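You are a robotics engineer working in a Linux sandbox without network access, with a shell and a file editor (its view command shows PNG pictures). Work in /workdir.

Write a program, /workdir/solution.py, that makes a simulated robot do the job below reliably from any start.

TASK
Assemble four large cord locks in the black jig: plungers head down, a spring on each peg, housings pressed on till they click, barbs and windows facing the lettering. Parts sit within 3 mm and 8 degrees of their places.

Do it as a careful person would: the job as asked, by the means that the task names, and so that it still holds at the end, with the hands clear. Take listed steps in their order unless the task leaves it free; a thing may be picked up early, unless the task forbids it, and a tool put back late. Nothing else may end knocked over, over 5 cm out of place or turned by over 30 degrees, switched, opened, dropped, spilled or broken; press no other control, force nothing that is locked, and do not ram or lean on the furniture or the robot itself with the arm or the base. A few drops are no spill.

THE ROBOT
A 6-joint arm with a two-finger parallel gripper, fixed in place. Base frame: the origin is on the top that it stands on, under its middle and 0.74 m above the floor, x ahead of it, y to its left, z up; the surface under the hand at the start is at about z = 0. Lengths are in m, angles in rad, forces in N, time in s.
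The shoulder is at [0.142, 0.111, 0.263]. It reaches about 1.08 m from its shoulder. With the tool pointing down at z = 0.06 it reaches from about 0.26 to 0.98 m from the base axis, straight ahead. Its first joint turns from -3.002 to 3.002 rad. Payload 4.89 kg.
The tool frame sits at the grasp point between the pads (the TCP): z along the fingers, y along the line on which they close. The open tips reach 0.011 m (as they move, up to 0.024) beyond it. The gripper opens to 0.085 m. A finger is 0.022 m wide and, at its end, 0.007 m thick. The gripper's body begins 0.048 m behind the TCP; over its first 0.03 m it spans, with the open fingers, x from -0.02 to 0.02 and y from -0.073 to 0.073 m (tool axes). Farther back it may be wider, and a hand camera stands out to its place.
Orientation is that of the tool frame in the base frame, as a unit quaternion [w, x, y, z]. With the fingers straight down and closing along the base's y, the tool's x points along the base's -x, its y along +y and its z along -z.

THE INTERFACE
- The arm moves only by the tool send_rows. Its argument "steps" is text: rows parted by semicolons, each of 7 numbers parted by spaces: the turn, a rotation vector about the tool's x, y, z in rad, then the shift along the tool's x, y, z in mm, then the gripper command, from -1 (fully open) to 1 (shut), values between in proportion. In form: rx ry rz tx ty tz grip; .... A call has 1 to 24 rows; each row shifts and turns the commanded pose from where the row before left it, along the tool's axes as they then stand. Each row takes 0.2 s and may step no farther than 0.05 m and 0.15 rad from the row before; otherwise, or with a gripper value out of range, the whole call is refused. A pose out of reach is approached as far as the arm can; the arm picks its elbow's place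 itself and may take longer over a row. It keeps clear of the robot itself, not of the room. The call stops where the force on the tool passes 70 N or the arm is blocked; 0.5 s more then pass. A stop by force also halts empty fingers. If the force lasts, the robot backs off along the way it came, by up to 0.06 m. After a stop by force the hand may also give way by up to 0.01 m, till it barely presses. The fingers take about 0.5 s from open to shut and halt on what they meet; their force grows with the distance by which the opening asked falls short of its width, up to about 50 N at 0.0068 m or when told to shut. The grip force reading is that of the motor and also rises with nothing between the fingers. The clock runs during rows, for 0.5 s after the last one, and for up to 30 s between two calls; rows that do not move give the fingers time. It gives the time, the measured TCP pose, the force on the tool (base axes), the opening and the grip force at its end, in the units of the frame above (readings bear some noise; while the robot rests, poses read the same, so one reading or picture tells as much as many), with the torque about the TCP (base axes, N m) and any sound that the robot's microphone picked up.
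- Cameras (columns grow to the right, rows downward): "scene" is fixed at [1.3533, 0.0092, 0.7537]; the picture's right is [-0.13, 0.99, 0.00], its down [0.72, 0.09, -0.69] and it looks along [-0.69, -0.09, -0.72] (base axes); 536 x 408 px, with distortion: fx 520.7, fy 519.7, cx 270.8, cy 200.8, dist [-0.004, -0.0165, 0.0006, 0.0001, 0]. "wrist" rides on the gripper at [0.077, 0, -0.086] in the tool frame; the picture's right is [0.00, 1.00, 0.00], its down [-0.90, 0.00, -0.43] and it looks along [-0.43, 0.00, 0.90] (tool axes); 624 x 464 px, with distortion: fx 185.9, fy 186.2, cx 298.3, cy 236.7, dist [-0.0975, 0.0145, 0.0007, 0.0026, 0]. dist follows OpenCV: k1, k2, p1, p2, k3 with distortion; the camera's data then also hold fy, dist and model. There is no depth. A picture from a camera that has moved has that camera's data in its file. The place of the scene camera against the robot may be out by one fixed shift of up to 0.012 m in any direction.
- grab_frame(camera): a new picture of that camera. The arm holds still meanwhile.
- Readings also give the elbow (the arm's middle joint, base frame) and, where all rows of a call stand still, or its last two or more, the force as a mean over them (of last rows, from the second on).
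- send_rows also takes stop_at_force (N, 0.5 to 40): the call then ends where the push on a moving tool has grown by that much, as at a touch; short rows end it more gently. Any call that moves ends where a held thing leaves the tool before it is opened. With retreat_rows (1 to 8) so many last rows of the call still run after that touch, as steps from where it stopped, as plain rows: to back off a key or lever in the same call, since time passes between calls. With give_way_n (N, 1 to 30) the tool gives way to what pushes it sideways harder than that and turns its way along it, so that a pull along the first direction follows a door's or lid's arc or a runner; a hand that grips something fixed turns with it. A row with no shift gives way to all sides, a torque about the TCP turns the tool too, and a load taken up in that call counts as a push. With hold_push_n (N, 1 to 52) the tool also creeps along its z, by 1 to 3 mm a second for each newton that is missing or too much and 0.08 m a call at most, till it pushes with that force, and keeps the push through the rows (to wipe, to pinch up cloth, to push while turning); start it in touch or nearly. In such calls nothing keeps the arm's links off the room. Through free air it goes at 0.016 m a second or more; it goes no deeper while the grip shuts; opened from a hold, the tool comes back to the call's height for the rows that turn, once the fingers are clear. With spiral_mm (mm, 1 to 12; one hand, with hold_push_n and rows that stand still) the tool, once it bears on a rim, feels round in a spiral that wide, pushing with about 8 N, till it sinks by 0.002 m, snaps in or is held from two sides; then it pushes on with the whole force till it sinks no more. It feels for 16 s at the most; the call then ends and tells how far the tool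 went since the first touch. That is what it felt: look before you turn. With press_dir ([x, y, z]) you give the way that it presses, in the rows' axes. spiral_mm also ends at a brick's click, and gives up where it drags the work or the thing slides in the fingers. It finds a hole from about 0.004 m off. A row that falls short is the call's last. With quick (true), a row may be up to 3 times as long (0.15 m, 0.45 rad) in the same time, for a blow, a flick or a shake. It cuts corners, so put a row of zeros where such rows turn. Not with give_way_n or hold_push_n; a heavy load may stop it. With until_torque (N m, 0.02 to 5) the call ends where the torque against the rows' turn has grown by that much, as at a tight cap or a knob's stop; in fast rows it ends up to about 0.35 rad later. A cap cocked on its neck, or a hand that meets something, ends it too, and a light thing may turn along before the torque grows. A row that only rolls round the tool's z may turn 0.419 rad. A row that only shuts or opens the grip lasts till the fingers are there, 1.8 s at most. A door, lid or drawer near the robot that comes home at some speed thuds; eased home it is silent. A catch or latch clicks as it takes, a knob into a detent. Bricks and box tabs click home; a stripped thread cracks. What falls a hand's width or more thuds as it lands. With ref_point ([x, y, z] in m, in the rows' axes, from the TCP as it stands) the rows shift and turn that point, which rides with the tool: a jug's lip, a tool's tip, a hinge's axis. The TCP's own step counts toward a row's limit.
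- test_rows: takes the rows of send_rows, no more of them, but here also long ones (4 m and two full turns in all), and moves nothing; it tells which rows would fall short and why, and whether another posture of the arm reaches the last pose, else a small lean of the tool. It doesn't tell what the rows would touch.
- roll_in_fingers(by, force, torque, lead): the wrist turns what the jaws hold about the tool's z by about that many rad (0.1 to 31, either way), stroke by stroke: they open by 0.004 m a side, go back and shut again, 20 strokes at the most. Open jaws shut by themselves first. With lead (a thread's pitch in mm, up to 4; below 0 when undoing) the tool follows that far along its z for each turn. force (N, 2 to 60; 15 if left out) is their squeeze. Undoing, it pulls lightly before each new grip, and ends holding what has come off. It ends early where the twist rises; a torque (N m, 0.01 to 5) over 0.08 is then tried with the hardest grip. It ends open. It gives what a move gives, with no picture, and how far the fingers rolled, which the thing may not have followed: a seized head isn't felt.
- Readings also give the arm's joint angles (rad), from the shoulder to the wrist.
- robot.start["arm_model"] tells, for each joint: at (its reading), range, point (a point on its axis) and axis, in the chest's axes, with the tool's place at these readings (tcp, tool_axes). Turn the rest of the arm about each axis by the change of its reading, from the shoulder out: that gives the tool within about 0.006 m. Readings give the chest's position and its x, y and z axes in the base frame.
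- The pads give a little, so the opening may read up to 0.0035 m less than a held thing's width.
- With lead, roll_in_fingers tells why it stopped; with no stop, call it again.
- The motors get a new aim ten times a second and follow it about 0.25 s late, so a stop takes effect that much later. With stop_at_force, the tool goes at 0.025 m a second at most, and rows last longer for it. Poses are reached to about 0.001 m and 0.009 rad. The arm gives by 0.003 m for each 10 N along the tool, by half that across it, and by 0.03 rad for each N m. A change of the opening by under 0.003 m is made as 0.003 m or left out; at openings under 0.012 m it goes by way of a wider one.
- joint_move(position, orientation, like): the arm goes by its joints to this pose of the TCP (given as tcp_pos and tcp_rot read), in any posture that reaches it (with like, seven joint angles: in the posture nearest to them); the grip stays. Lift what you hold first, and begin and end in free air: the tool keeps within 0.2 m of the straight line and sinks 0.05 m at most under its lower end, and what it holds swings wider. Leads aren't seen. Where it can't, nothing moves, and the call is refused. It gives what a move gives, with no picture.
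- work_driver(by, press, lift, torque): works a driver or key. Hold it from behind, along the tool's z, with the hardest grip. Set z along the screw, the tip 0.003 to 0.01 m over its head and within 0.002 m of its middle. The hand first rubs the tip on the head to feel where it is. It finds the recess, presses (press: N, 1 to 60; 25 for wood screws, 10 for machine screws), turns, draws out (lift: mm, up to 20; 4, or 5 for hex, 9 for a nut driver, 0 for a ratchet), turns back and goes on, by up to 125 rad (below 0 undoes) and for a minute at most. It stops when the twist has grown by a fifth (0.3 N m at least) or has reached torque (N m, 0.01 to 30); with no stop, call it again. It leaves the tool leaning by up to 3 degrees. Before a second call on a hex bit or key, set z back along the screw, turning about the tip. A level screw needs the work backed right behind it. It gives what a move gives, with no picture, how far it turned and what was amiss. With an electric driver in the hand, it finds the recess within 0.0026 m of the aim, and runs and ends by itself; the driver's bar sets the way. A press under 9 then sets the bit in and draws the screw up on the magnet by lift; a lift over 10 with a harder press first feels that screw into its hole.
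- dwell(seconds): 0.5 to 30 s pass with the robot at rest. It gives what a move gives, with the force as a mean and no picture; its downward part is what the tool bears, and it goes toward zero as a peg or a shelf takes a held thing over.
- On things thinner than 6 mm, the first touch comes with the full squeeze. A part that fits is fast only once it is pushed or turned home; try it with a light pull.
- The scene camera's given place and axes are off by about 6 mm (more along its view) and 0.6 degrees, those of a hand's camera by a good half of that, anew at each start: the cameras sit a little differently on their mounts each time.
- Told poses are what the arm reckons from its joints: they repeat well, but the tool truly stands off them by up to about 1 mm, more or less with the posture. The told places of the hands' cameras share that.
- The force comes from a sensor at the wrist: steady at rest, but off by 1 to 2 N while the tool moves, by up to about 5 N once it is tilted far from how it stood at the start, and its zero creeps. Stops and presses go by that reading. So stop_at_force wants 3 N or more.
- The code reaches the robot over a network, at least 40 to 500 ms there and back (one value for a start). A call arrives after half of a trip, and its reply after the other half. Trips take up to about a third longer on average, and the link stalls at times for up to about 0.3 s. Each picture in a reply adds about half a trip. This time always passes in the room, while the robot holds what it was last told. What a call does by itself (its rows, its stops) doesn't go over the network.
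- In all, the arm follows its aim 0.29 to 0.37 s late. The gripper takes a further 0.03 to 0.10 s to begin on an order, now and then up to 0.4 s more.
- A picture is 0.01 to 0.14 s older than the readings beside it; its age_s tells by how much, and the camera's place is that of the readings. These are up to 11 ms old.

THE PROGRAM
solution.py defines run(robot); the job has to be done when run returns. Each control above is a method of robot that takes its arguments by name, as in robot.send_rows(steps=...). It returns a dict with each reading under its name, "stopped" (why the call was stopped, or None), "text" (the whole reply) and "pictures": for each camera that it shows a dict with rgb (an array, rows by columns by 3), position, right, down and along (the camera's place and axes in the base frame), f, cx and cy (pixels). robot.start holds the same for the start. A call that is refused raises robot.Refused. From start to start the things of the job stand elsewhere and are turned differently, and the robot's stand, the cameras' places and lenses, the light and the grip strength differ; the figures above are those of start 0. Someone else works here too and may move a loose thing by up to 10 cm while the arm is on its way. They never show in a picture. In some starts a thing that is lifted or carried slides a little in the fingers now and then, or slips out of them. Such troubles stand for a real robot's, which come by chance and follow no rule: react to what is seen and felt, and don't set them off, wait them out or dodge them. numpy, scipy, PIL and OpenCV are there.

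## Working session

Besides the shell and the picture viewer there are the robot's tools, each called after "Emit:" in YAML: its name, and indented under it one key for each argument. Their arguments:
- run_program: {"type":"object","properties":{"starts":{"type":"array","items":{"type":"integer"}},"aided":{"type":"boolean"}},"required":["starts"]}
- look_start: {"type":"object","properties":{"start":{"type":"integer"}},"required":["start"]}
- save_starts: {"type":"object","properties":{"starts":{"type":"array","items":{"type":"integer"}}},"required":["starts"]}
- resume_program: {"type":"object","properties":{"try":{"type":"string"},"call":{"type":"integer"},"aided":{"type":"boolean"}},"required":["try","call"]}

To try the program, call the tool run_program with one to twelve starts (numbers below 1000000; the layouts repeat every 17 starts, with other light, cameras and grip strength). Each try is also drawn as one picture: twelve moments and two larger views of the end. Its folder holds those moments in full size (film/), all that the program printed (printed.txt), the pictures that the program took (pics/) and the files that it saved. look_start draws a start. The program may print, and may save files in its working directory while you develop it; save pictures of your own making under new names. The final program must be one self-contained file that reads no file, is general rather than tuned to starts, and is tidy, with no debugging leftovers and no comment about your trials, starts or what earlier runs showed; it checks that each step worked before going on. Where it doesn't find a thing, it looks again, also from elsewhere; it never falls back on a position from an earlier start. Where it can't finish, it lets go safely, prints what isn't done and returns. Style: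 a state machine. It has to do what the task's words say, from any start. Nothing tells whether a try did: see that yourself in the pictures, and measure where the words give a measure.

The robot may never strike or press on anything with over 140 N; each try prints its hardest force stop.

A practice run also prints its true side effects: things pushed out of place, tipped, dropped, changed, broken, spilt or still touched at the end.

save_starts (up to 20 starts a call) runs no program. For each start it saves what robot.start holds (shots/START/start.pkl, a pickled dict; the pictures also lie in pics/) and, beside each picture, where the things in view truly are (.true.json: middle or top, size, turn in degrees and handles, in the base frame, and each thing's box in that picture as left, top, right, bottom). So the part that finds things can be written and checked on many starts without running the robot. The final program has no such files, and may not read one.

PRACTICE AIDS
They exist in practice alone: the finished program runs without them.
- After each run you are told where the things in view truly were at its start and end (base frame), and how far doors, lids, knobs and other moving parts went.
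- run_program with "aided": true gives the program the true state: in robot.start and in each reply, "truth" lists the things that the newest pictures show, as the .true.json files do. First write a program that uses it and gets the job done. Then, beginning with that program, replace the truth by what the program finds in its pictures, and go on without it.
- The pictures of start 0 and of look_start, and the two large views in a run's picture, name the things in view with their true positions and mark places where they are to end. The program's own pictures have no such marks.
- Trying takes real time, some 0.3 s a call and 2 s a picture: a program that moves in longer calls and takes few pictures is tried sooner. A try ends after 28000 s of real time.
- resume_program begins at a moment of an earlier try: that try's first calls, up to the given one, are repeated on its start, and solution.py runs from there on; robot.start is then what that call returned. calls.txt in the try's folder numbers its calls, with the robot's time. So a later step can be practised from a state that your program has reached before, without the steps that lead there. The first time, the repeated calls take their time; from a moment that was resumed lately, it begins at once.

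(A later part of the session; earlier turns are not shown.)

```bash
cd /workdir && cat src/e_fit.py src/f_scene.py src/f_springs.py
```

```text
# ---------------------------------------------------------------- fitting shapes to pictures

@dataclass
class Edges:
    """Outline points of a shape in one view, with how far outward the picture has each edge."""
    points: np.ndarray
    outward: np.ndarray
    offset: np.ndarray
    pixel: np.ndarray
    weight: np.ndarray


def find_edges(view, shape, pose, reach, boxes=()):
    """Searches across the shape's outline, so far to either side, for the step in the picture."""
    points, outward = shape.outline(carry(inverse(pose), view.eye))
    points, outward = carry(pose, points), outward @ pose[:3, :3].T
    uv = view.project(points)
    keep = view.framed(uv, 5) & ~view.hidden(points + 0.5 * MM * outward, boxes)
    points, outward, uv = points[keep], outward[keep], uv[keep]
    if not keep.any():
        return Edges(points, outward, *np.zeros((3, 0)))
    sight = unit(points - view.eye)
    along = unit(view.project(points + 0.2 * MM * np.cross(sight, outward)) - uv)
    stride = view.project(points + 0.2 * MM * outward) - uv
    stride -= (stride * along).sum(1, keepdims=True) * along
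    pixel = 0.2 * MM / np.linalg.norm(stride, axis=1)
    span = np.maximum(reach / pixel, 1.5)
    count = int(2 * min(span.max(), 30)) + 7
    steps = np.arange(-count, count + 1) * 0.5
    line = uv[:, None] + steps[:, None] * unit(stride)[:, None]
    profile = sum(sample(view.channel(shape.channel), line + side * along[:, None]) for side in (-0.8, 0, 0.8)) / 3
    drop = -ndimage.gaussian_filter1d(profile, 1.6, axis=1, order=1, mode="nearest") * 6
    peak = (drop >= np.roll(drop, 1, 1)) & (drop >= np.roll(drop, -1, 1)) & (np.abs(steps) <= span[:, None] + 0.5)
    peak[:, [0, -1]] = False
    merit = np.where(peak, np.sqrt(np.maximum(drop, 0)) * np.exp(-0.5 * (steps / span[:, None]) ** 2), 0)
    best, rows = np.clip(merit.argmax(1), 1, 2 * count - 1), np.arange(len(points))
    left, top, right = (drop[rows, best + k] for k in (-1, 0, 1))
    place = steps[best] + 0.5 * np.clip(0.5 * (right - left) / np.maximum(2 * top - left - right, 1e-6), -1, 1)
    weight = ramp(top, 0.5 * shape.contrast, 2 * shape.contrast) * (merit.max(1) > 0)
    return Edges(points, outward, place * pixel, pixel, weight)


def edge_equations(edges, pivot, slack):
    """Weighted rows of a least-squares problem for a nudge about the pivot."""
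    noise = np.hypot(0.5 * edges.pixel, 0.15 * MM)
    weight = np.sqrt(edges.weight / (1 + (edges.offset / np.maximum(slack, 1.2 * noise)) ** 2) ** 1.5) / noise
    rows = np.c_[edges.outward, np.cross(edges.points - pivot, edges.outward)]
    return rows * weight[:, None], edges.offset * weight


def agreement(found):
    """The share of outline points that have an edge where the shape puts them."""
    hits = np.concatenate([np.minimum(2 * e.weight, 1) * np.exp(-0.5 * (e.offset / np.hypot(0.7 * e.pixel, 0.3 * MM)) ** 2)
                           for e in found])
    return float(hits.sum() / (len(hits) + 3))


def fit_pose(shape, pose, views, spread, reaches=(3, 2, 1.5, 1, 1, 1), boxes=(), anchor=None, axes=np.eye(3)):
    """Moves a shape onto its edges. It may stray from the anchor by about the spread: three shifts, three turns."""
    anchor = pose if anchor is None else anchor
    prior = np.kron(np.eye(2), axes.T) / np.asarray(spread)[:, None]
    for reach in np.array(reaches) * MM:
        found = [find_edges(view, shape, pose, reach, boxes) for view in views]
        rows, values = zip(*(edge_equations(edges, pose[:3, 3], reach / 2.5) for edges in found))
        step = np.linalg.lstsq(np.vstack([*rows, 3 * prior]), np.concatenate([*values, 3 * prior @ gap(pose, anchor)]),
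                               rcond=None)[0]
        pose = nudge(pose, step)
    return Thing(shape, pose, agreement([find_edges(view, shape, pose, 1.5 * MM, boxes) for view in views]))


def mark_contrasts(mark, pose, views, boxes):
    """The mark's contrast in each view that shows its place."""
    contrasts = []
    for view in views:
        if mark.shows_from(unit(carry(inverse(pose), view.eye))):
            bright, dark = (view.look_up("light", carry(pose, points), boxes) for points in (mark.bright, mark.dark))
            contrasts.append(np.log(bright + 0.05).mean() - np.log(dark + 0.05).mean())
    return [contrast for contrast in contrasts if np.isfinite(contrast)]


def read_marks(part, views, boxes):
    """Flips a part's pose the way that its marks tell. Gives the lead of that way over the next best."""
    votes = []
    for flip in part.shape.flips:
        votes.append(sum(np.clip((contrast - mark.threshold) / mark.scale, -1, 2) for mark in part.shape.marks
                         for contrast in mark_contrasts(mark, part.pose @ flip, views, boxes)))
    part.pose = part.pose @ part.shape.flips[int(np.argmax(votes))]
    return np.diff(np.sort(votes))[-1]


def spread_of(sideways, upward, leaning, turning):
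    return np.array([sideways * MM, sideways * MM, upward * MM, leaning * DEG, leaning * DEG, turning * DEG])


def calibrate(mount, things, views, reaches):
    """Fits the camera's place on the hand together with the poses of things, given as [shape, pose, spread]."""
    anchors = [pose for _, pose, _ in things]
    size = 6 * len(things) + 6
    for reach in np.array(reaches) * MM:
        stiffness = 1 / np.r_[[4 * MM] * 3, [0.4 * DEG] * 3]
        matrix = [np.c_[np.zeros((6, size - 6)), np.diag(stiffness)]]
        values = [stiffness * gap(mount.offset, np.eye(4))]
        for index, (shape, pose, spread) in enumerate(things):
            matrix.append(np.zeros((6, size)))
            matrix[-1][:, 6 * index:6 * index + 6] = np.diag(3 / spread)
            values.append(3 / spread * gap(pose, anchors[index]))
            for view in views:
                edges = find_edges(view, shape, pose, reach)
                rows, offsets = edge_equations(edges, pose[:3, 3], reach / 2.5)
                matrix.append(np.zeros((len(rows), size)))
                matrix[-1][:, 6 * index:6 * index + 6] = rows
                matrix[-1][:, -6:] = -edge_equations(edges, view.eye, reach / 2.5)[0] @ np.kron(np.eye(2), view.pose[:3, :3])
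                values.append(offsets)
        step = np.linalg.lstsq(np.vstack(matrix), np.concatenate(values), rcond=None)[0]
        for index, thing in enumerate(things):
            thing[1] = nudge(thing[1], step[6 * index:6 * index + 6])
        mount.correct(step[-6:])


# ---------------------------------------------------------------- finding things on the table

def mosaic(views, channel, points, boxes=()):
    """The least and the mean value that the views have for these points; nan where none sees them."""
    values = np.array([np.full(points.shape[:-1], np.nan)] + [view.look_up(channel, points, boxes) for view in views])
    count = np.isfinite(values).sum(0)
    return np.fmin.reduce(values), np.nansum(values, 0) / np.where(count, count, np.nan)


def find_bars(block, plan, views, yaws, count=1):
    """The places on the plan that a long block's colour fills best, each with how well."""
    image = ramp(np.nan_to_num(mosaic(views, block.colour, plan.at(block.size[2] - 2 * MM))[1]), *block.tone)
    if block.colour == "wood":
        image *= ramp(np.nan_to_num(mosaic(views, "white", plan.at(block.size[2]))[1]), 0.5, 0.3)
        image *= ramp(np.nan_to_num(mosaic(views, "wood", plan.at(block.size[2]))[1]), 1.2, 0.9)
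    length, width = block.size[:2]
    scores = []
    for yaw in yaws:
        inner = plan.bar_mean(image, yaw, length, width)
        sides = (plan.bar_mean(image, yaw, length, width + 0.024) * (width + 0.024) - inner * width) / 0.024
        ends = (plan.bar_mean(image, yaw, length + 0.06, width) * (length + 0.06) - inner * length) / 0.06
        scores.append(inner - 0.7 * sides - 0.3 * ends)
    best, which = np.max(scores, 0), np.argmax(scores, 0)
    found = []
    for _ in range(count):
        cell = np.unravel_index(best.argmax(), best.shape)
        pose = on_table(*plan.points[cell][:2], yaws[which[cell]])
        found.append((best[cell], pose))
        best[Box(pose, (-length, -width, -1), (length, width, 1)).distance(plan.points) < 0] = 0
    return found


def fit_block(block, pose, views, boxes=()):
    return fit_pose(block, pose, views, spread_of(10, 0.1, 0.05, 5), (6, 4, 3, 2, 1.5, 1.5), boxes)


def measure_wooden_rack(pose, views, boxes):
    """Whichever of the wooden racks fits best near a rough pose."""
    def best(starts):
        return max((fit_block(block, start, views, boxes) for block, start in starts), key=lambda rack: rack.agreement)

    pose = best((PLUNGER_RACK, pose @ on_table(0, y * MM, yaw * DEG)) for y, yaw in product((-8, 0, 8), (-4, 4))).pose
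    return best(product((PLUNGER_RACK, HOUSING_RACK), [pose @ shift(x * MM) for x in (-24, -12, 0, 12, 24)]))


def find_racks(plan, views, boxes):
    yaws = np.arange(0, 180, 3) * DEG
    red = [fit_block(SPRING_RACK, pose, views, boxes) for score, pose in find_bars(SPRING_RACK, plan, views, yaws) if score > 0.4]
    return red + [measure_wooden_rack(pose, views, boxes)
                  for score, pose in find_bars(PLUNGER_RACK, plan, views, yaws, count=2) if score > 0.2]


def covered_table(plan, views):
    """The cells where no view shows bare table."""
    foreign = np.nan_to_num(mosaic(views, "foreign", plan.at(0))[0], nan=2.0)
    return cv2.medianBlur(foreign.astype(np.float32), 3) > 0.9


def broad(mask, plan, radius):
    """Those patches of a mask that a disc fits into, small gaps aside."""
    mask = cv2.morphologyEx(mask.astype(np.uint8), cv2.MORPH_CLOSE, disc(4 * MM / plan.pitch))
    return cv2.morphologyEx(mask, cv2.MORPH_OPEN, disc(radius / plan.pitch)) > 0


def find_leaflet(plan, views, near):
    """Boxes for the leaning board and the wall behind it; its foot is the edge of a broad pale patch near a point."""
    pale = broad(np.nan_to_num(mosaic(views, "white", plan.at(0))[0]) > 0.35, plan, 12 * MM)
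    feet = []
    for contour in cv2.findContours(pale.astype(np.uint8), cv2.RETR_EXTERNAL, cv2.CHAIN_APPROX_NONE)[0]:
        if cv2.contourArea(contour) * plan.pitch ** 2 > 0.015:
            rim = plan.points[contour[:, 0, 1], contour[:, 0, 0]]
            for yaw in np.arange(0, 360, 1) * DEG:
                pose = on_table(*near[:2], yaw)
                x, y, _ = carry(inverse(pose), rim).T
                foot = np.percentile(x, 5)
                on_foot = np.abs(x - foot) < 4 * MM
                if foot > 0.03 and np.median(x) - foot < 0.25:
                    feet.append((np.sum(on_foot) * np.exp(-foot / 0.2), pose @ shift(np.median(x[on_foot])), y[on_foot]))
    if not feet:
        return []
    _, pose, along = max(feet, key=lambda foot: foot[0])
    spare = 0.015 + max(0.42 - np.ptp(along), 0)
    return [Box(pose @ turn(-EY * 61 * DEG), (0, along.min() - spare, -0.1), (0.31, along.max() + spare, 0)),
            Box(pose, (0.19, -2, -1), (1, 2, 2))]


def find_clutter(plan, views, blocks, walls):
    """Points that fill the space of unknown things, the cells that are bare, and the cells that bulky things take.

    What is not seen, on the plan or around it, counts as taken by something bulky.
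    """
    covered = covered_table(plan, views)
    unknown = covered & ~np.any([plan.footprint(block.points(), 5 * MM) for block in blocks], 0)
    bulky = broad(unknown, plan, 24 * MM)
    tall = bulky.copy()
    for wall in walls:
        tall &= ~plan.footprint(wall.corners(), 12 * MM)
    rim = tall & plan.grown(~tall, 4 * MM)
    sparse = np.zeros(plan.shape, bool)
    sparse[::4, ::4] = True
    points = [plan.at(0.012)[unknown & ~plan.grown(bulky, 6 * MM)], plan.at(0.085)[tall & sparse]]
    points += [plan.at(height)[rim][::2] for height in np.arange(0.013, 0.086, 0.012)]
    around = lattice(plan.low - 0.2, 0.2 - plan.low, 0.015)
    points.append(carry(plan.pose, np.insert(around[(np.abs(around) > -plan.low).any(-1)], 2, 0.085, 1)))
    return np.concatenate(points), ~covered, bulky


def lettering_contrast(jig, views):
    """How much more the jig's -y side than its +y side bears a pale line of writing, with black above and below it."""
    contrasts = []
    for side in (-1, 1):
        face = carry(jig.pose, lattice((-0.06, side * JIG.size[1] / 2, 0.002), (0.06, side * JIG.size[1] / 2, 0.018), 1 * MM))
        lights = [view.look_up("light", face)[:, 0] for view in views if side * unit(view.eye - jig.place) @ jig.pose[:3, 1] > 0.3]
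        lines = [np.log(light[:, 5:11].mean(1) / np.maximum(light[:, :2].mean(1), light[:, 14:].mean(1))) for light in lights]
        contrasts.append(max([np.nanmedian(line) for line in lines if np.isfinite(line).mean() > 0.5], default=0.15))
    return contrasts[0] - contrasts[1]


def slot_offset(jig, views):
    """How far along the jig its dark slots lie from where its outline puts them."""
    shifts = np.arange(-7, 7, 0.1) * MM
    band = lattice((0.6, -2, 0), (2.2, 2, 0), 0.8).reshape(-1, 3) * MM
    contrasts = []
    for view, slot, end in product(views, SLOTS, (-1, 1)):
        edge = np.c_[slot + end * SLOT_LENGTH / 2 + shifts, 0 * shifts, 0 * shifts + JIG.size[2]][:, None]
        outer, inner = (view.look_up("light", carry(jig.pose, edge + band * (side, 1, 1))) for side in (end, -end))
        contrasts.append(np.clip(np.log((outer.mean(1) + 0.02) / (inner.mean(1) + 0.02)), -0.5, 0.5))
    return shifts[np.nansum(contrasts, 0).argmax()]


def orientations(shape):
    """Ways that a part can stand or lie on a level top, and ways that it can lean on something."""
    yaws = np.arange(0, 360, 12) * DEG
    level = [turn(EZ * yaw) for yaw in yaws[:15]] + [turn(EZ * yaw) @ turn(EX * np.pi / 2) for yaw in yaws]
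    spins = np.arange(0, 360 if shape is PLUNGER else 180, 22.5) * DEG
    leaning = [turn(EZ * yaw) @ turn(EX * (90 - lean) * DEG) @ turn(EY * spin)
               for lean, count in ((20, 8), (40, 12), (60, 16), (78, 18))
               for yaw in np.arange(count) * 2 * np.pi / count for spin in spins]
    return np.array(level)[:, :3, :3], np.array(leaning)[:, :3, :3]


class WhitePatch:
    """The space around a white speck, with how white the views see each place in it."""
    PITCH = 1.5 * MM

    def __init__(self, centre, ground, views, boxes, others):
        self.centre, self.ground, self.others = centre, ground, others
        self.views = sorted((view for view in views if np.isfinite(view.look_up("speck", centre[None], boxes)[0])),
                            key=lambda view: np.linalg.norm(view.eye - centre))[:6]
        self.low = np.r_[centre[:2] - 48 * MM, ground - 6 * MM]
        self.grid = lattice(self.low, self.low + np.array([96, 96, 57]) * MM, self.PITCH)
        self.boxes = [box for box in boxes if box.distance(centre) < 0.09]
        least, mean = mosaic(self.views, "speck", self.grid, self.boxes)
        self.white = np.nan_to_num((least + mean) / 2, nan=0.25).astype(np.float32)
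        for other in others:
            self.white[other.shape.solid(carry(inverse(other.pose), self.grid))] = 0.25
        self.white[self.grid[..., 2] < ground] = 0.25

    def guesses(self, shape, turns, count):
        """The poses in which the shape is white inside and not outside, the best few that differ."""
        column = self.white[:, :, 4:].max(2)
        near = np.linalg.norm(self.grid[:, :, 0, :2] - self.centre[:2], axis=-1) < 20 * MM
        cells = thinned(np.argwhere(near & (column > 0.5 * column[near].max())), 200)
        strides = np.array(self.white.strides) // self.white.itemsize
        flat, bases = self.white.ravel(), cells @ strides[:2]
        rated = []
        for axes in turns:
            height = self.ground + shape.resting_height(axes)
            core, shell = (np.rint((points @ axes.T + EZ * (height - self.low[2])) / self.PITCH).astype(int) @ strides
                           for points in (shape.core, shape.shell))
            score = flat[bases[:, None] + core].mean(1) - flat[bases[:, None] + shell].mean(1)
            rated.append((score.max(), frame(axes, np.r_[self.grid[(*cells[score.argmax()], 0)][:2], height])))
        chosen = []
        for _, pose in sorted(rated, key=lambda entry: -entry[0])[:12 * count]:
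            if all(np.linalg.norm(gap(pose @ flip, other)[3:]) > 25 * DEG for other in chosen for flip in shape.flips):
                chosen.append(pose)
        return chosen[:count]

    def overlap(self, thing):
        """How well the part's silhouettes and the white in the pictures cover each other."""
        both = either = 0.0
        to_part = inverse(thing.pose)
        for view in self.views[:4]:
            sight = unit(thing.place - view.eye)
            across = unit(np.cross(sight, EX))
            reach = np.linalg.norm(thing.shape.half) + 6 * MM
            window = lattice((-reach,) * 2, (reach,) * 2, reach / 18).reshape(-1, 2)
            points = thing.place + window[np.hypot(*window.T) < reach] @ [across, np.cross(sight, across)]
            white = view.look_up("speck", points)
            inside = thing.shape.covers(carry(to_part, view.eye), carry(to_part, points))
            usable = np.isfinite(white) & ~view.hidden(points, self.boxes)
            for other in self.others:
                if np.linalg.norm(other.place - thing.place) < 0.06:
                    back = inverse(other.pose)
                    usable &= inside | ~other.shape.covers(carry(back, view.eye), carry(back, points))
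            both += (white * inside)[usable].sum()
            either += np.maximum(white, inside)[usable].sum()
        return both / (either + 1)

    def fitted(self, shape, pose, leaning):
        """The part as it fits best near a pose, with a merit between 0 and 1. One view alone proves little."""
        thing = fit_pose(shape, pose, self.views, spread_of(4, 2, 25, 25) if leaning else spread_of(4, 0.5, 1, 15), boxes=self.boxes)
        thing.merit = np.sqrt(thing.agreement * self.overlap(thing)) - 0.04 * leaning - 0.2 * (len(self.views) < 2)
        return thing

    def fits(self, leaning):
        return [self.fitted(shape, pose, leaning) for shape in (PLUNGER, HOUSING)
                for pose in self.guesses(shape, orientations(shape)[leaning], 6 if leaning else 2)]


def white_map(plan, views, bench):
    """For each cell, how much the views agree on something white above it that is not a checked lock."""
    floor, boxes = bench.floor(plan), bench.boxes()
    for view in views:
        view.mark_specks(bench.jig.boxes())
    white = np.zeros(plan.shape, np.float32)
    for height in np.array([3, 7, 13, 20]) * MM:
        level = np.nan_to_num(mosaic(views, "speck", plan.at(floor[..., None] + height), boxes)[0])
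        white = np.maximum(white, level * bench.open_table(plan, height))
    for part in bench.checked:
        white[plan.footprint(part.points(), 6 * MM)] = 0
    return cv2.GaussianBlur(white, (0, 0), 3.5 * MM / plan.pitch)


def find_parts(plan, views, bench, thorough):
    """The white parts that lie loose on the plan. Leaning poses are tried beside known things or, if thorough, anywhere."""
    white, found = white_map(plan, views, bench), []
    for _ in range(24):
        cell = np.unravel_index(white.argmax(), white.shape)
        if white[cell] < 0.2:
            break
        spot = plan.points[cell]
        white[apart(plan.points, spot) < 14 * MM] = 0
        patches = [WhitePatch(spot + EZ * (ground + 0.012), ground, views, bench.boxes(), found + bench.checked)
                   for ground in bench.floors_near(spot, 0.0)]
        patches = [patch for patch in patches if patch.views]
        things = [thing for patch in patches for thing in patch.fits(leaning=False)]
        things += [patch.fitted(part.shape, part.pose, part.off_level() > 2 * MM) for patch in patches[:1] for part in bench.loose
                   if part.shape is not SPRING and apart(part.place, spot) < 14 * MM]
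        props = bench.blocks + [part for part in found + bench.loose if part.merit > LIKELY]
        propped = any(apart(prop.points(), spot).min() < 22 * MM for prop in props)
        if (thorough or propped) and all(thing.merit < 0.78 for thing in things):
            things += [thing for patch in patches for thing in patch.fits(leaning=True)]
        thing = max(things, key=lambda thing: thing.merit, default=None)
        if thing and thing.merit > 0.35:
            found.append(thing)
            white[plan.footprint(thing.points(), 9 * MM)] = 0
    return [thing for thing in found
            if not any(part.shape is thing.shape and apart(part.place, thing.place) < 5 * MM for part in bench.fitted)]


class SteelPatch:
    """What the views show of thin grey things around a point, each on a small screen across its line of sight."""

    def __init__(self, centre, views, boxes):
        self.centre, self.screens = centre, []
        views = sorted((view for view in views if np.isfinite(view.look_up("steel", centre[None], boxes)[0])),
                       key=lambda view: np.linalg.norm(view.eye - centre))
        for view in views[:4]:
            sight = unit(centre - view.eye)
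            across = unit(np.cross(sight, EX))
            axes = np.array([across, np.cross(sight, across)])
            pixel = np.linalg.norm(centre - view.eye) / view.focal[0]
            window = lattice((-0.024,) * 2, (0.024,) * 2, max(0.7 * pixel, 0.6 * MM)).reshape(-1, 2)
            steel = view.look_up("steel", centre + window @ axes)
            known = np.isfinite(steel)
            self.screens.append((view.eye, axes, window[known], steel[known], pixel + 0.3 * MM))

    def compare(self, place, axis):
        """For each screen: what it shows, what such a spring would cover, and the distance from its axis."""
        radius, _, half_length = SPRING.half
        for eye, axes, window, steel, blur in self.screens:
            rays = place + np.outer((-1, 1), half_length * axis) - eye
            a, b = rays @ axes.T * np.linalg.norm(self.centre - eye) / (rays @ unit(self.centre - eye))[:, None]
            reach = max(np.linalg.norm(b - a) / 2 - radius * (1 - abs(axis @ unit(place - eye))), 0.0)
            offset, along = window - (a + b) / 2, unit(b - a)
            distance = np.linalg.norm(offset - np.clip(offset @ along, -reach, reach)[:, None] * along, axis=1)
            yield steel, ramp(radius - distance, -blur, blur), distance

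    def merit(self, place, axis):
        shares = [np.minimum(steel, cover)[distance < 8 * MM].sum() / (np.maximum(steel, cover)[distance < 8 * MM].sum() + 1)
                  for steel, cover, distance in self.compare(place, axis)]
        return (np.mean(shares) + min(shares)) / 2

    def refine(self, place, axis, free):
        """Moves the spring onto the pictures; of its three shifts and three turns, only the free ones change."""
        def placed(values):
            step = np.zeros(6)
            step[free] = values - 10
            return place + step[:3] * MM, turn(step[3:] * 0.1)[:3, :3] @ axis

        def residuals(values):
            return np.concatenate([cover - steel for steel, cover, _ in self.compare(*placed(values))])

        return placed(least_squares(residuals, np.full(len(free), 10.0), method="lm", diff_step=0.005, max_nfev=70).x)

    def level_fit(self, guesses, height, floors):
        """The best of the guesses, refined, and set on a floor if it is near one."""
        place, axis = max(guesses, key=lambda guess: self.merit(*guess))
        turns = [] if axis[2] else [5]
        place, axis = self.refine(place, axis, [0, 1, 2] + turns)
        level = min(np.add(floors, height), key=lambda level: abs(level - place[2]))
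        return self.refine(np.r_[place[:2], level], axis, [0, 1] + turns) if abs(level - place[2]) < 3 * MM else (place, axis)

    def best_spring(self, floors):
        """The spring that explains the patch best: standing, lying or, if that is clearly better, leaning."""
        standing = [(self.centre - EZ * drop * MM, EZ) for drop in (0, 3, 6, 9)]
        lying = [(self.centre + axis * slide * MM, axis) for yaw in np.arange(0, 180, 15) * DEG
                 for axis in [turn(EZ * yaw)[:3, 0]] for slide in (-5, 0, 5)]
        fits = [self.level_fit(standing, SPRING.half[2], floors), self.level_fit(lying, SPRING.half[0], floors)]
        rated = [(self.merit(*fit), *fit) for fit in fits]
        for place, axis in [self.refine(*fit, list(range(6))) for fit in fits]:
            if 0.1 < abs(axis[2]) < 0.96:
                rated.append((self.merit(place, axis) - 0.06, place, axis * np.sign(axis[2])))
        merit, place, axis = max(rated, key=lambda entry: entry[0])
        return Thing(SPRING, on_table(*place[:2], np.arctan2(axis[1], axis[0]), place[2]) @ turn(EY * slant(axis)), merit=merit)


def steel_map(plan, views, bench):
    """For each cell, how much the views agree on something thin and grey above it, and at what height."""
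    known = bench.fitted + [part for part in bench.loose if (bench.on_pin(part) if part.shape is SPRING else part.merit > LIKELY)]
    for view in views:
        view.mark_steel([box for part in known for box in part.boxes()])
    floor, boxes = bench.floor(plan), bench.boxes()
    heights = np.array([floor + height for height in np.array([2, 8, 15]) * MM])
    levels = []
    for height in heights:
        least, mean = np.nan_to_num(mosaic(views, "steel", plan.at(height[..., None]), boxes))
        levels.append(cv2.GaussianBlur(least * 0.7 + mean * 0.3, (0, 0), 1.3 * MM / plan.pitch))
    steel = np.max(levels, 0) * bench.open_table(plan, 0.0)
    return steel, np.take_along_axis(heights, np.argmax(levels, 0)[None], 0)[0]


def find_springs(plan, views, bench, count, fixtures=0.0):
    """The likeliest springs that are off their pins, at most so many. Fixtures is a steel map of what to overlook."""
    steel, heights = steel_map(plan, views, bench)
    steel -= fixtures
    found = []
    for _ in range(count):
        cell = np.unravel_index(steel.argmax(), steel.shape)
        if steel[cell] < 0.25:
            break
        steel[apart(plan.points, plan.points[cell]) < 11 * MM] = 0
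        patch = SteelPatch(plan.points[cell] + EZ * heights[cell], views, bench.boxes())
        if len(patch.screens) > 1:
            found.append(patch.best_spring(bench.floors_near(patch.centre, 6 * MM)))
    found.sort(key=lambda spring: -spring.merit)
    return [spring for index, spring in enumerate(found) if spring.merit > 0.25 and -2 * MM < spring.place[2] < 0.05
            and not bench.on_pin(spring) and all(apart(spring.place, other.place) > 8 * MM for other in found[:index])]


def pin_is_bare(place, views):
    """Whether the views lack the pale column that a spring at this place would raise above its pin."""
    contrasts = []
    for view in views:
        sight = place - view.eye
        if unit(sight)[2] > -0.95 and np.linalg.norm(sight) < 0.36:
            across = np.outer((-5.5, -1, 0, 1, 5.5), unit(np.cross(sight, EZ)))
            white = view.look_up("white", place + (np.linspace(4.5, 8, 5)[:, None, None] * EZ + across) * MM).mean(0)
            contrasts += [white[1:4].mean() - white[[0, 4]].max()] if np.isfinite(white).all() else []
    return bool(contrasts) and np.median(contrasts) < 0.3
```

```bash
cd /workdir && cat src/g_plan.py
```

```text
# ---------------------------------------------------------------- planning among the things

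TRAVEL_HEIGHT = 0.065
STEEPEST_TOOL = 62 * DEG


@dataclass
class Grasp:
    """A way to hold a part: its pose in the tool frame, and from where the hand comes."""
    held: np.ndarray
    width: float
    away: np.ndarray
    cost: float
    opening: float = 0.0

    def tool(self, part_pose):
        return part_pose @ inverse(self.held)


def grasp_at(part, grip, side, pitch, across, depth):
    """The grip's point lies so far across the pads and so far behind their tips. None if that is too near their edge."""
    closing = side * part.pose[:3, :3] @ grip.axis
    down = unit(closing * closing[2] - EZ)
    tool = (frame(np.c_[np.cross(closing, down), closing, down], carry(part.pose, grip.point))
            @ turn(EY * pitch) @ shift(-across, 0, depth - tip_reach(grip.width)))
    held = inverse(tool) @ part.pose
    stagger = np.abs(held[:3, :3] @ grip.stagger)
    margin = min(depth - stagger[2], 11 * MM - abs(across) - stagger[0])
    if margin < grip.margin:
        return None
    cost = grip.cost + 2.0 * grip.margin / margin + 0.02 * abs(across) / MM + 0.5 * slant(-tool[:3, 2])
    return Grasp(held, grip.width, -down, cost)


def straight_grasps(part):
    """The grasps from straight above by which an upright part goes into the jig."""
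    grip = part.shape.grips[0]
    return [grasp_at(part, grip, side, 0.0, 0.0, grip.depths[0]) for side in (1, -1)]


def all_grasps(part):
    grasps = []
    for grip, side in product(part.shape.grips, (1, -1)):
        if abs(part.pose[2, :3] @ grip.axis) > 0.8:
            continue
        for pitch in np.array([0, 12, 25, 35, 45, 55, -12, -25, -35, -45, -55]) * DEG:
            for across, depth in product(np.array([0, 3, 5, 6.5, 8, 9.2, -3, -5, -6.5, -8, -9.2]) * MM, grip.depths):
                grasp = grasp_at(part, grip, side, pitch, across, depth)
                if grasp and stands_clear(grasp.tool(part.pose), grip.width, part.ground + 0.35 * MM):
                    grasps.append(grasp)
    return grasps


def stands_clear(tool, opening, height):
    return slant(-tool[:3, 2]) < STEEPEST_TOOL and underside(tool, opening) > height


def set_down_options(part, rests):
    """Cost, grasp and index of the rest, for the grasps that can set the part down in one of these attitudes."""
    options = []
    for grasp, (index, rest) in product(all_grasps(part), enumerate(rests)):
        tool = grasp.tool(rest)
        if stands_clear(tool, grasp.width, -1.3 * MM) and stands_clear(tool, grasp.width + 12 * MM, -1.3 * MM):
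            drop = max(0.0, 0.5 - underside(tool, grasp.width) / MM)
            options.append((grasp.cost + 0.25 * drop + 0.5 * slant(-tool[:3, 2]), grasp, index))
    return sorted(options, key=lambda option: option[0])


def onward_grasps(part):
    """The grasps by which a part that rests so is best taken next."""
    if part.upright:
        return straight_grasps(part)
    return [grasp for _, grasp, _ in set_down_options(part, part.shape.upright())[:2]]


class Bench:
    """What is known to stand on the table, and the room that it leaves the arm."""

    def __init__(self, linkage):
        self.linkage = linkage
        self.jig = None
        self.locks = [Lock(slot) for slot in SLOTS]
        self.racks, self.loose, self.walls, self.failed_picks = [], [], [], []
        self.clutter = self.spots = self.used_spots = np.zeros((0, 3))
        self.bulk_map = None

    def bulk_distance(self, points):
        """How far these points lie from the nearest bulky thing."""
        plan, distances = self.bulk_map
        return sample(distances, plan.cells(points))

    @property
    def blocks(self):
        return [self.jig, *self.racks] if self.jig else []

    @property
    def fitted(self):
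        return [part for lock in self.locks for part in lock.parts]

    @property
    def checked(self):
        return [part for lock in self.locks if not lock.doubtful for part in lock.parts]

    @property
    def spring_rack(self):
        return next((rack for rack in self.racks if rack.shape is SPRING_RACK), None)

    def pins(self):
        """The poses of springs on the rack's pins."""
        rack = self.spring_rack
        return [rack.pose @ on_table(x, 0, np.pi / 2, SPRING_RACK.size[2] + SPRING.half[2]) for x in PINS] if rack else []

    def on_pin(self, spring):
        return any(apart(spring.place, pin[:3, 3]) < 3 * MM for pin in self.pins())

    def seat(self, lock, shape):
        """Where a part belongs: the plunger in the slot, the others over the plunger as it was measured."""
        place = carry(self.jig.pose, (lock.slot, 0, 0)) if shape is PLUNGER else lock.parts[0].place
        return on_table(*place[:2], heading(self.jig.pose), shape.seat_height)

    def lies_on(self, lock, part):
        """Whether a loose part reaches into the space above a lock's slot."""
        space = Box(self.jig.pose @ shift(lock.slot), (-0.026, -0.017, 0.023), (0.026, 0.017, 0.08))
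        return space.distance(part.points()).min() < 0

    def boxes(self):
        return [box for block in self.blocks for box in block.boxes()]

    def floor(self, plan):
        """The height of the surface in each cell."""
        heights = np.zeros(plan.shape)
        for block in self.blocks:
            heights[block.boxes()[0].distance(plan.at(1 * MM)) < 0] = block.shape.size[2]
        return heights

    def floors_near(self, point, margin):
        """The heights of the surfaces that something near this point may rest on."""
        near = [block for block in self.blocks if block.boxes()[0].distance(np.r_[point[:2], 5 * MM]) < margin]
        return [0.0] + [floor for block in near for floor in block.shape.floors]

    def ground_under(self, part):
        lowest = part.points()[:, 2].min()
        return max([0.0] + [floor for floor in self.floors_near(part.place, 2 * MM) if floor < lowest + 2 * MM])

    def open_table(self, plan, margin):
        """The cells around the jig and in the arm's range that keep this margin from bulky things."""
        return np.all([self.bulk_distance(plan.points) > margin + 5 * MM, np.linalg.norm(plan.points, axis=-1) > 0.27,
                       apart(plan.points, self.jig.place) < 0.42, *(wall.distance(plan.points) > 0 for wall in self.walls)], 0)

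    def cloud(self, without=None):
        things = [thing for thing in self.blocks + self.loose + self.fitted if thing is not without]
        return np.concatenate([self.clutter, *(thing.points() for thing in things)])

    def surroundings(self, part):
        """The points that a hand may meet at a part: neither its ground nor what is inside it."""
        cloud = self.cloud(without=part)
        cloud = cloud[(apart(cloud, part.place) < 0.3) & (cloud[:, 2] > part.ground + 0.5 * MM)]
        return cloud[~part.shape.solid(carry(inverse(part.pose), cloud))]

    def room(self, tool, opening, cloud):
        """The hand's least distance from the things, up to 30 mm; below zero where the arm cannot stand so."""
        if not self.linkage.reaches(tool):
            return -1.0
        boxes, corners = hand_bulk(opening)
        centres, radii = self.linkage.spheres(tool)
        room = min(30 * MM, (centres[:, 2] - radii).min() - 0.035)
        for wall in self.walls:
            room = min(room, wall.distance(carry(tool, corners)).min() - 6 * MM, (wall.distance(centres) - radii).min() - 0.015)
        cloud = cloud[cloud[:, 2] > underside(tool, opening) - room]
        tall = cloud[cloud[:, 2] > 0.06]
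        if len(tall):
            room = min(room, (np.linalg.norm(tall - centres[:, None], axis=-1) - radii[:, None]).min() - 0.01)
        local = (cloud - tool[:3, 3]) @ tool[:3, :3]
        local = local[((local > corners.min(0) - room) & (local < corners.max(0) + room)).all(1)]
        return min([room] + [box.distance(local).min() for box in boxes if len(local)])

    def route(self, start, goal, opening, overhang):
        """Waypoints up, across and down, as low as the things on the way allow; None if there is no such way."""
        cloud = self.cloud()
        for level in TRAVEL_HEIGHT + overhang + np.array([0, 0.02, 0.05, 0.09, 0.15, 0.24]):
            ends = [raised(pose, max(0.0, level - underside(pose, opening))) for pose in (start, goal)]
            if all(underside(pose, opening) > TRAVEL_HEIGHT + overhang - 5 * MM
                   and self.room(pose, opening, cloud + EZ * overhang) > 8 * MM for pose in self.linkage.path(*ends)):
                return [*ends, goal]
        return None

    def viewpoint(self, target, eye, yaw, lowest):
        """A tool pose that shows the target from as near to the eye as can be, the camera turned towards yaw."""
        cloud, sight = self.cloud(), eye - target
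        steps = lattice((-0.6,) * 3, (0.6,) * 3, 0.15).reshape(-1, 3)
        along = steps @ unit(sight)
        strays = np.hypot(np.linalg.norm(steps - np.outer(along, unit(sight)), axis=1), np.where(along > 0, 0.5, 2) * along)
        stances = list(product(np.arange(-150, 181, 30) * DEG, np.array([0, 12, 25, 38, -12, -25, -38]) * DEG))
        axes = np.array([(tool_pose((0, 0, 0), yaw + swing, tilt) @ CAMERA_IN_TOOL)[:3, :3] for swing, tilt in stances])
        eyes = eye + steps * np.linalg.norm(sight)
        x, y, z = np.einsum("ei,sij->jes", target - eyes, axes)
        shown = (np.abs(x) < 1.05 * z) & (y > -0.8 * z) & (y < 0.02 * z)
        costs = strays[:, None] + [0.06 * abs(swing) + 0.12 * abs(tilt) for swing, tilt in stances]
        for e, s in np.argwhere(shown)[np.argsort(costs[shown])]:
            tool = frame(axes[s], eyes[e]) @ inverse(CAMERA_IN_TOOL)
            if (underside(tool, FULL_OPENING) > lowest and self.linkage.reaches(raised(tool, 0.06))
                    and self.room(tool, FULL_OPENING, cloud) > 14 * MM):
                return tool
        return None

    def approach_room(self, part, grasp, cloud):
        """Picks the opening for a grasp, and gives the room that the hand has on its way in; less where it has failed."""
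        tool = grasp.tool(part.pose)
        if not self.linkage.reaches(raised(tool, 0.08)):
            return -1.0
        rooms = {}
        closed = self.room(tool, grasp.width, cloud)
        if min(self.room(tool @ shift(slip), grasp.width, part.points()) for slip in (-1.5 * MM, 1.5 * MM)) < -0.8 * MM:
            return -1.0
        for opening in grasp.width + np.array([12, 8, 5.5]) * MM:
            if closed > -3 * MM and underside(tool, opening) > part.ground + 0.3 * MM:
                poses = [nudge(tool, np.r_[grasp.away * back, 0, 0, 0]) for back in (0, 0.012, 0.035)]
                rooms[opening] = min(closed, *(self.room(pose, opening, cloud) for pose in poses),
                                     1 * MM + self.room(tool, opening, part.points()))
        grasp.opening = max(rooms, key=rooms.get, default=0.0)
        failures = sum(np.linalg.norm((tool - failed)[:3, 3]) < 7 * MM
                       and np.abs((tool * failed)[:3, 1:3].sum(0)).min() > np.cos(14 * DEG) for failed in self.failed_picks)
        return rooms.get(grasp.opening, -1.0) - 2.5 * MM * failures

    def best_transfer(self, part, options, destination, least_room):
        """Of the options (cost, grasp, way to rest), the cheapest for which there is room at both ends."""
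        cloud = self.surroundings(part)
        best, least, refused = None, np.inf, 0
        for cost, grasp, rest in sorted(options, key=lambda option: option[0])[:1200]:
            if cost >= least or refused > 12:
                break
            room = self.approach_room(part, grasp, cloud)
            cost += 0.5 * max(0.0, 4 - room / MM)
            if room > least_room and cost < least:
                target = destination(grasp, rest)
                if target is None:
                    refused += 1
                else:
                    best, least = (grasp, target), cost
        return best

    def free_place(self, part, grasp, rest, onward=()):
        """Where the held part can be set down in this attitude, with space all around it and for the onward grasps."""
        cloud = self.cloud(without=part)
        distances = cKDTree(cloud[:, :2]).query(self.spots[:, :2])[0]
        uses = (apart(self.spots[:, None], self.used_spots) < 0.015).sum(1)
        costs = (apart(self.spots, part.place) + 0.5 * apart(self.spots, self.jig.place)
                 + 8 * np.maximum(0.07 - distances, 0) + 0.02 * uses)
        roll = self.linkage.roll(grasp.tool(part.pose))

        def roomy(grasp, target):
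            return all(self.room(raised(grasp.tool(target), height), grasp.width + 12 * MM, cloud) > 10 * MM
                       for height in (0, 0.04, 0.09))

        spots = self.spots[np.argsort(costs)]
        for spot in [*spots[:12], *spots[12:200:10]]:
            targets = [on_table(*spot[:2], yaw) @ rest for yaw in np.arange(0, 360, 20) * DEG]
            for target in sorted(targets, key=lambda pose: abs(self.linkage.roll(grasp.tool(pose)) - roll / 2)):
                if roomy(grasp, target) and (not onward or any(roomy(later, target) for later in onward)):
                    return target
        return None

    def plan_set_down(self, part, rests, least_room):
        """A grasp and a free place that bring the part into one of these attitudes."""
        onward = [onward_grasps(Thing(part.shape, rest)) for rest in rests]
        return self.best_transfer(part, set_down_options(part, rests),
                                  lambda grasp, index: self.free_place(part, grasp, rests[index], onward[index]), least_room)

    def plan_move(self, part):
        """A way to stand the part up on a free spot or, failing that, to lay it there."""
        return (self.plan_set_down(part, part.shape.upright(), 1.5 * MM)
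                or self.plan_set_down(part, part.shape.flat(), -1 * MM))

    def plan_fitting(self, part, seat):
        """A grasp and a pose that bring the part to its seat. Only a spring may be fitted by a slanting hand."""
        cloud, pose = self.cloud(without=part), part.pose
        seats = [seat @ seat_turn for seat_turn in part.shape.seat_turns]

        def seat_with_room(grasp, seat):
            tool = grasp.tool(seat)
            roomy = all(self.room(raised(tool, height), opening, cloud) > 0.4 * MM
                        for height, opening in ((0, grasp.width), (0, grasp.opening), (0.05, grasp.opening)))
            return seat if roomy else None

        for grasps, twin in product([straight_grasps] * part.upright + [all_grasps] * (part.shape is SPRING), part.shape.twins):
            part.pose = pose @ twin
            options = [(grasp.cost + 0.5 * slant(-tool[:3, 2]) + 0.02 * abs(self.linkage.roll(tool)), grasp, seat)
                       for grasp, seat in product(grasps(part), seats) for tool in [grasp.tool(seat)]
                       if slant(-tool[:3, 2]) < STEEPEST_TOOL]
            plan = self.best_transfer(part, options, seat_with_room, (1.5 if grasps is straight_grasps else 0.8) * MM)
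            if plan:
                return plan
        part.pose = pose
        return None
```

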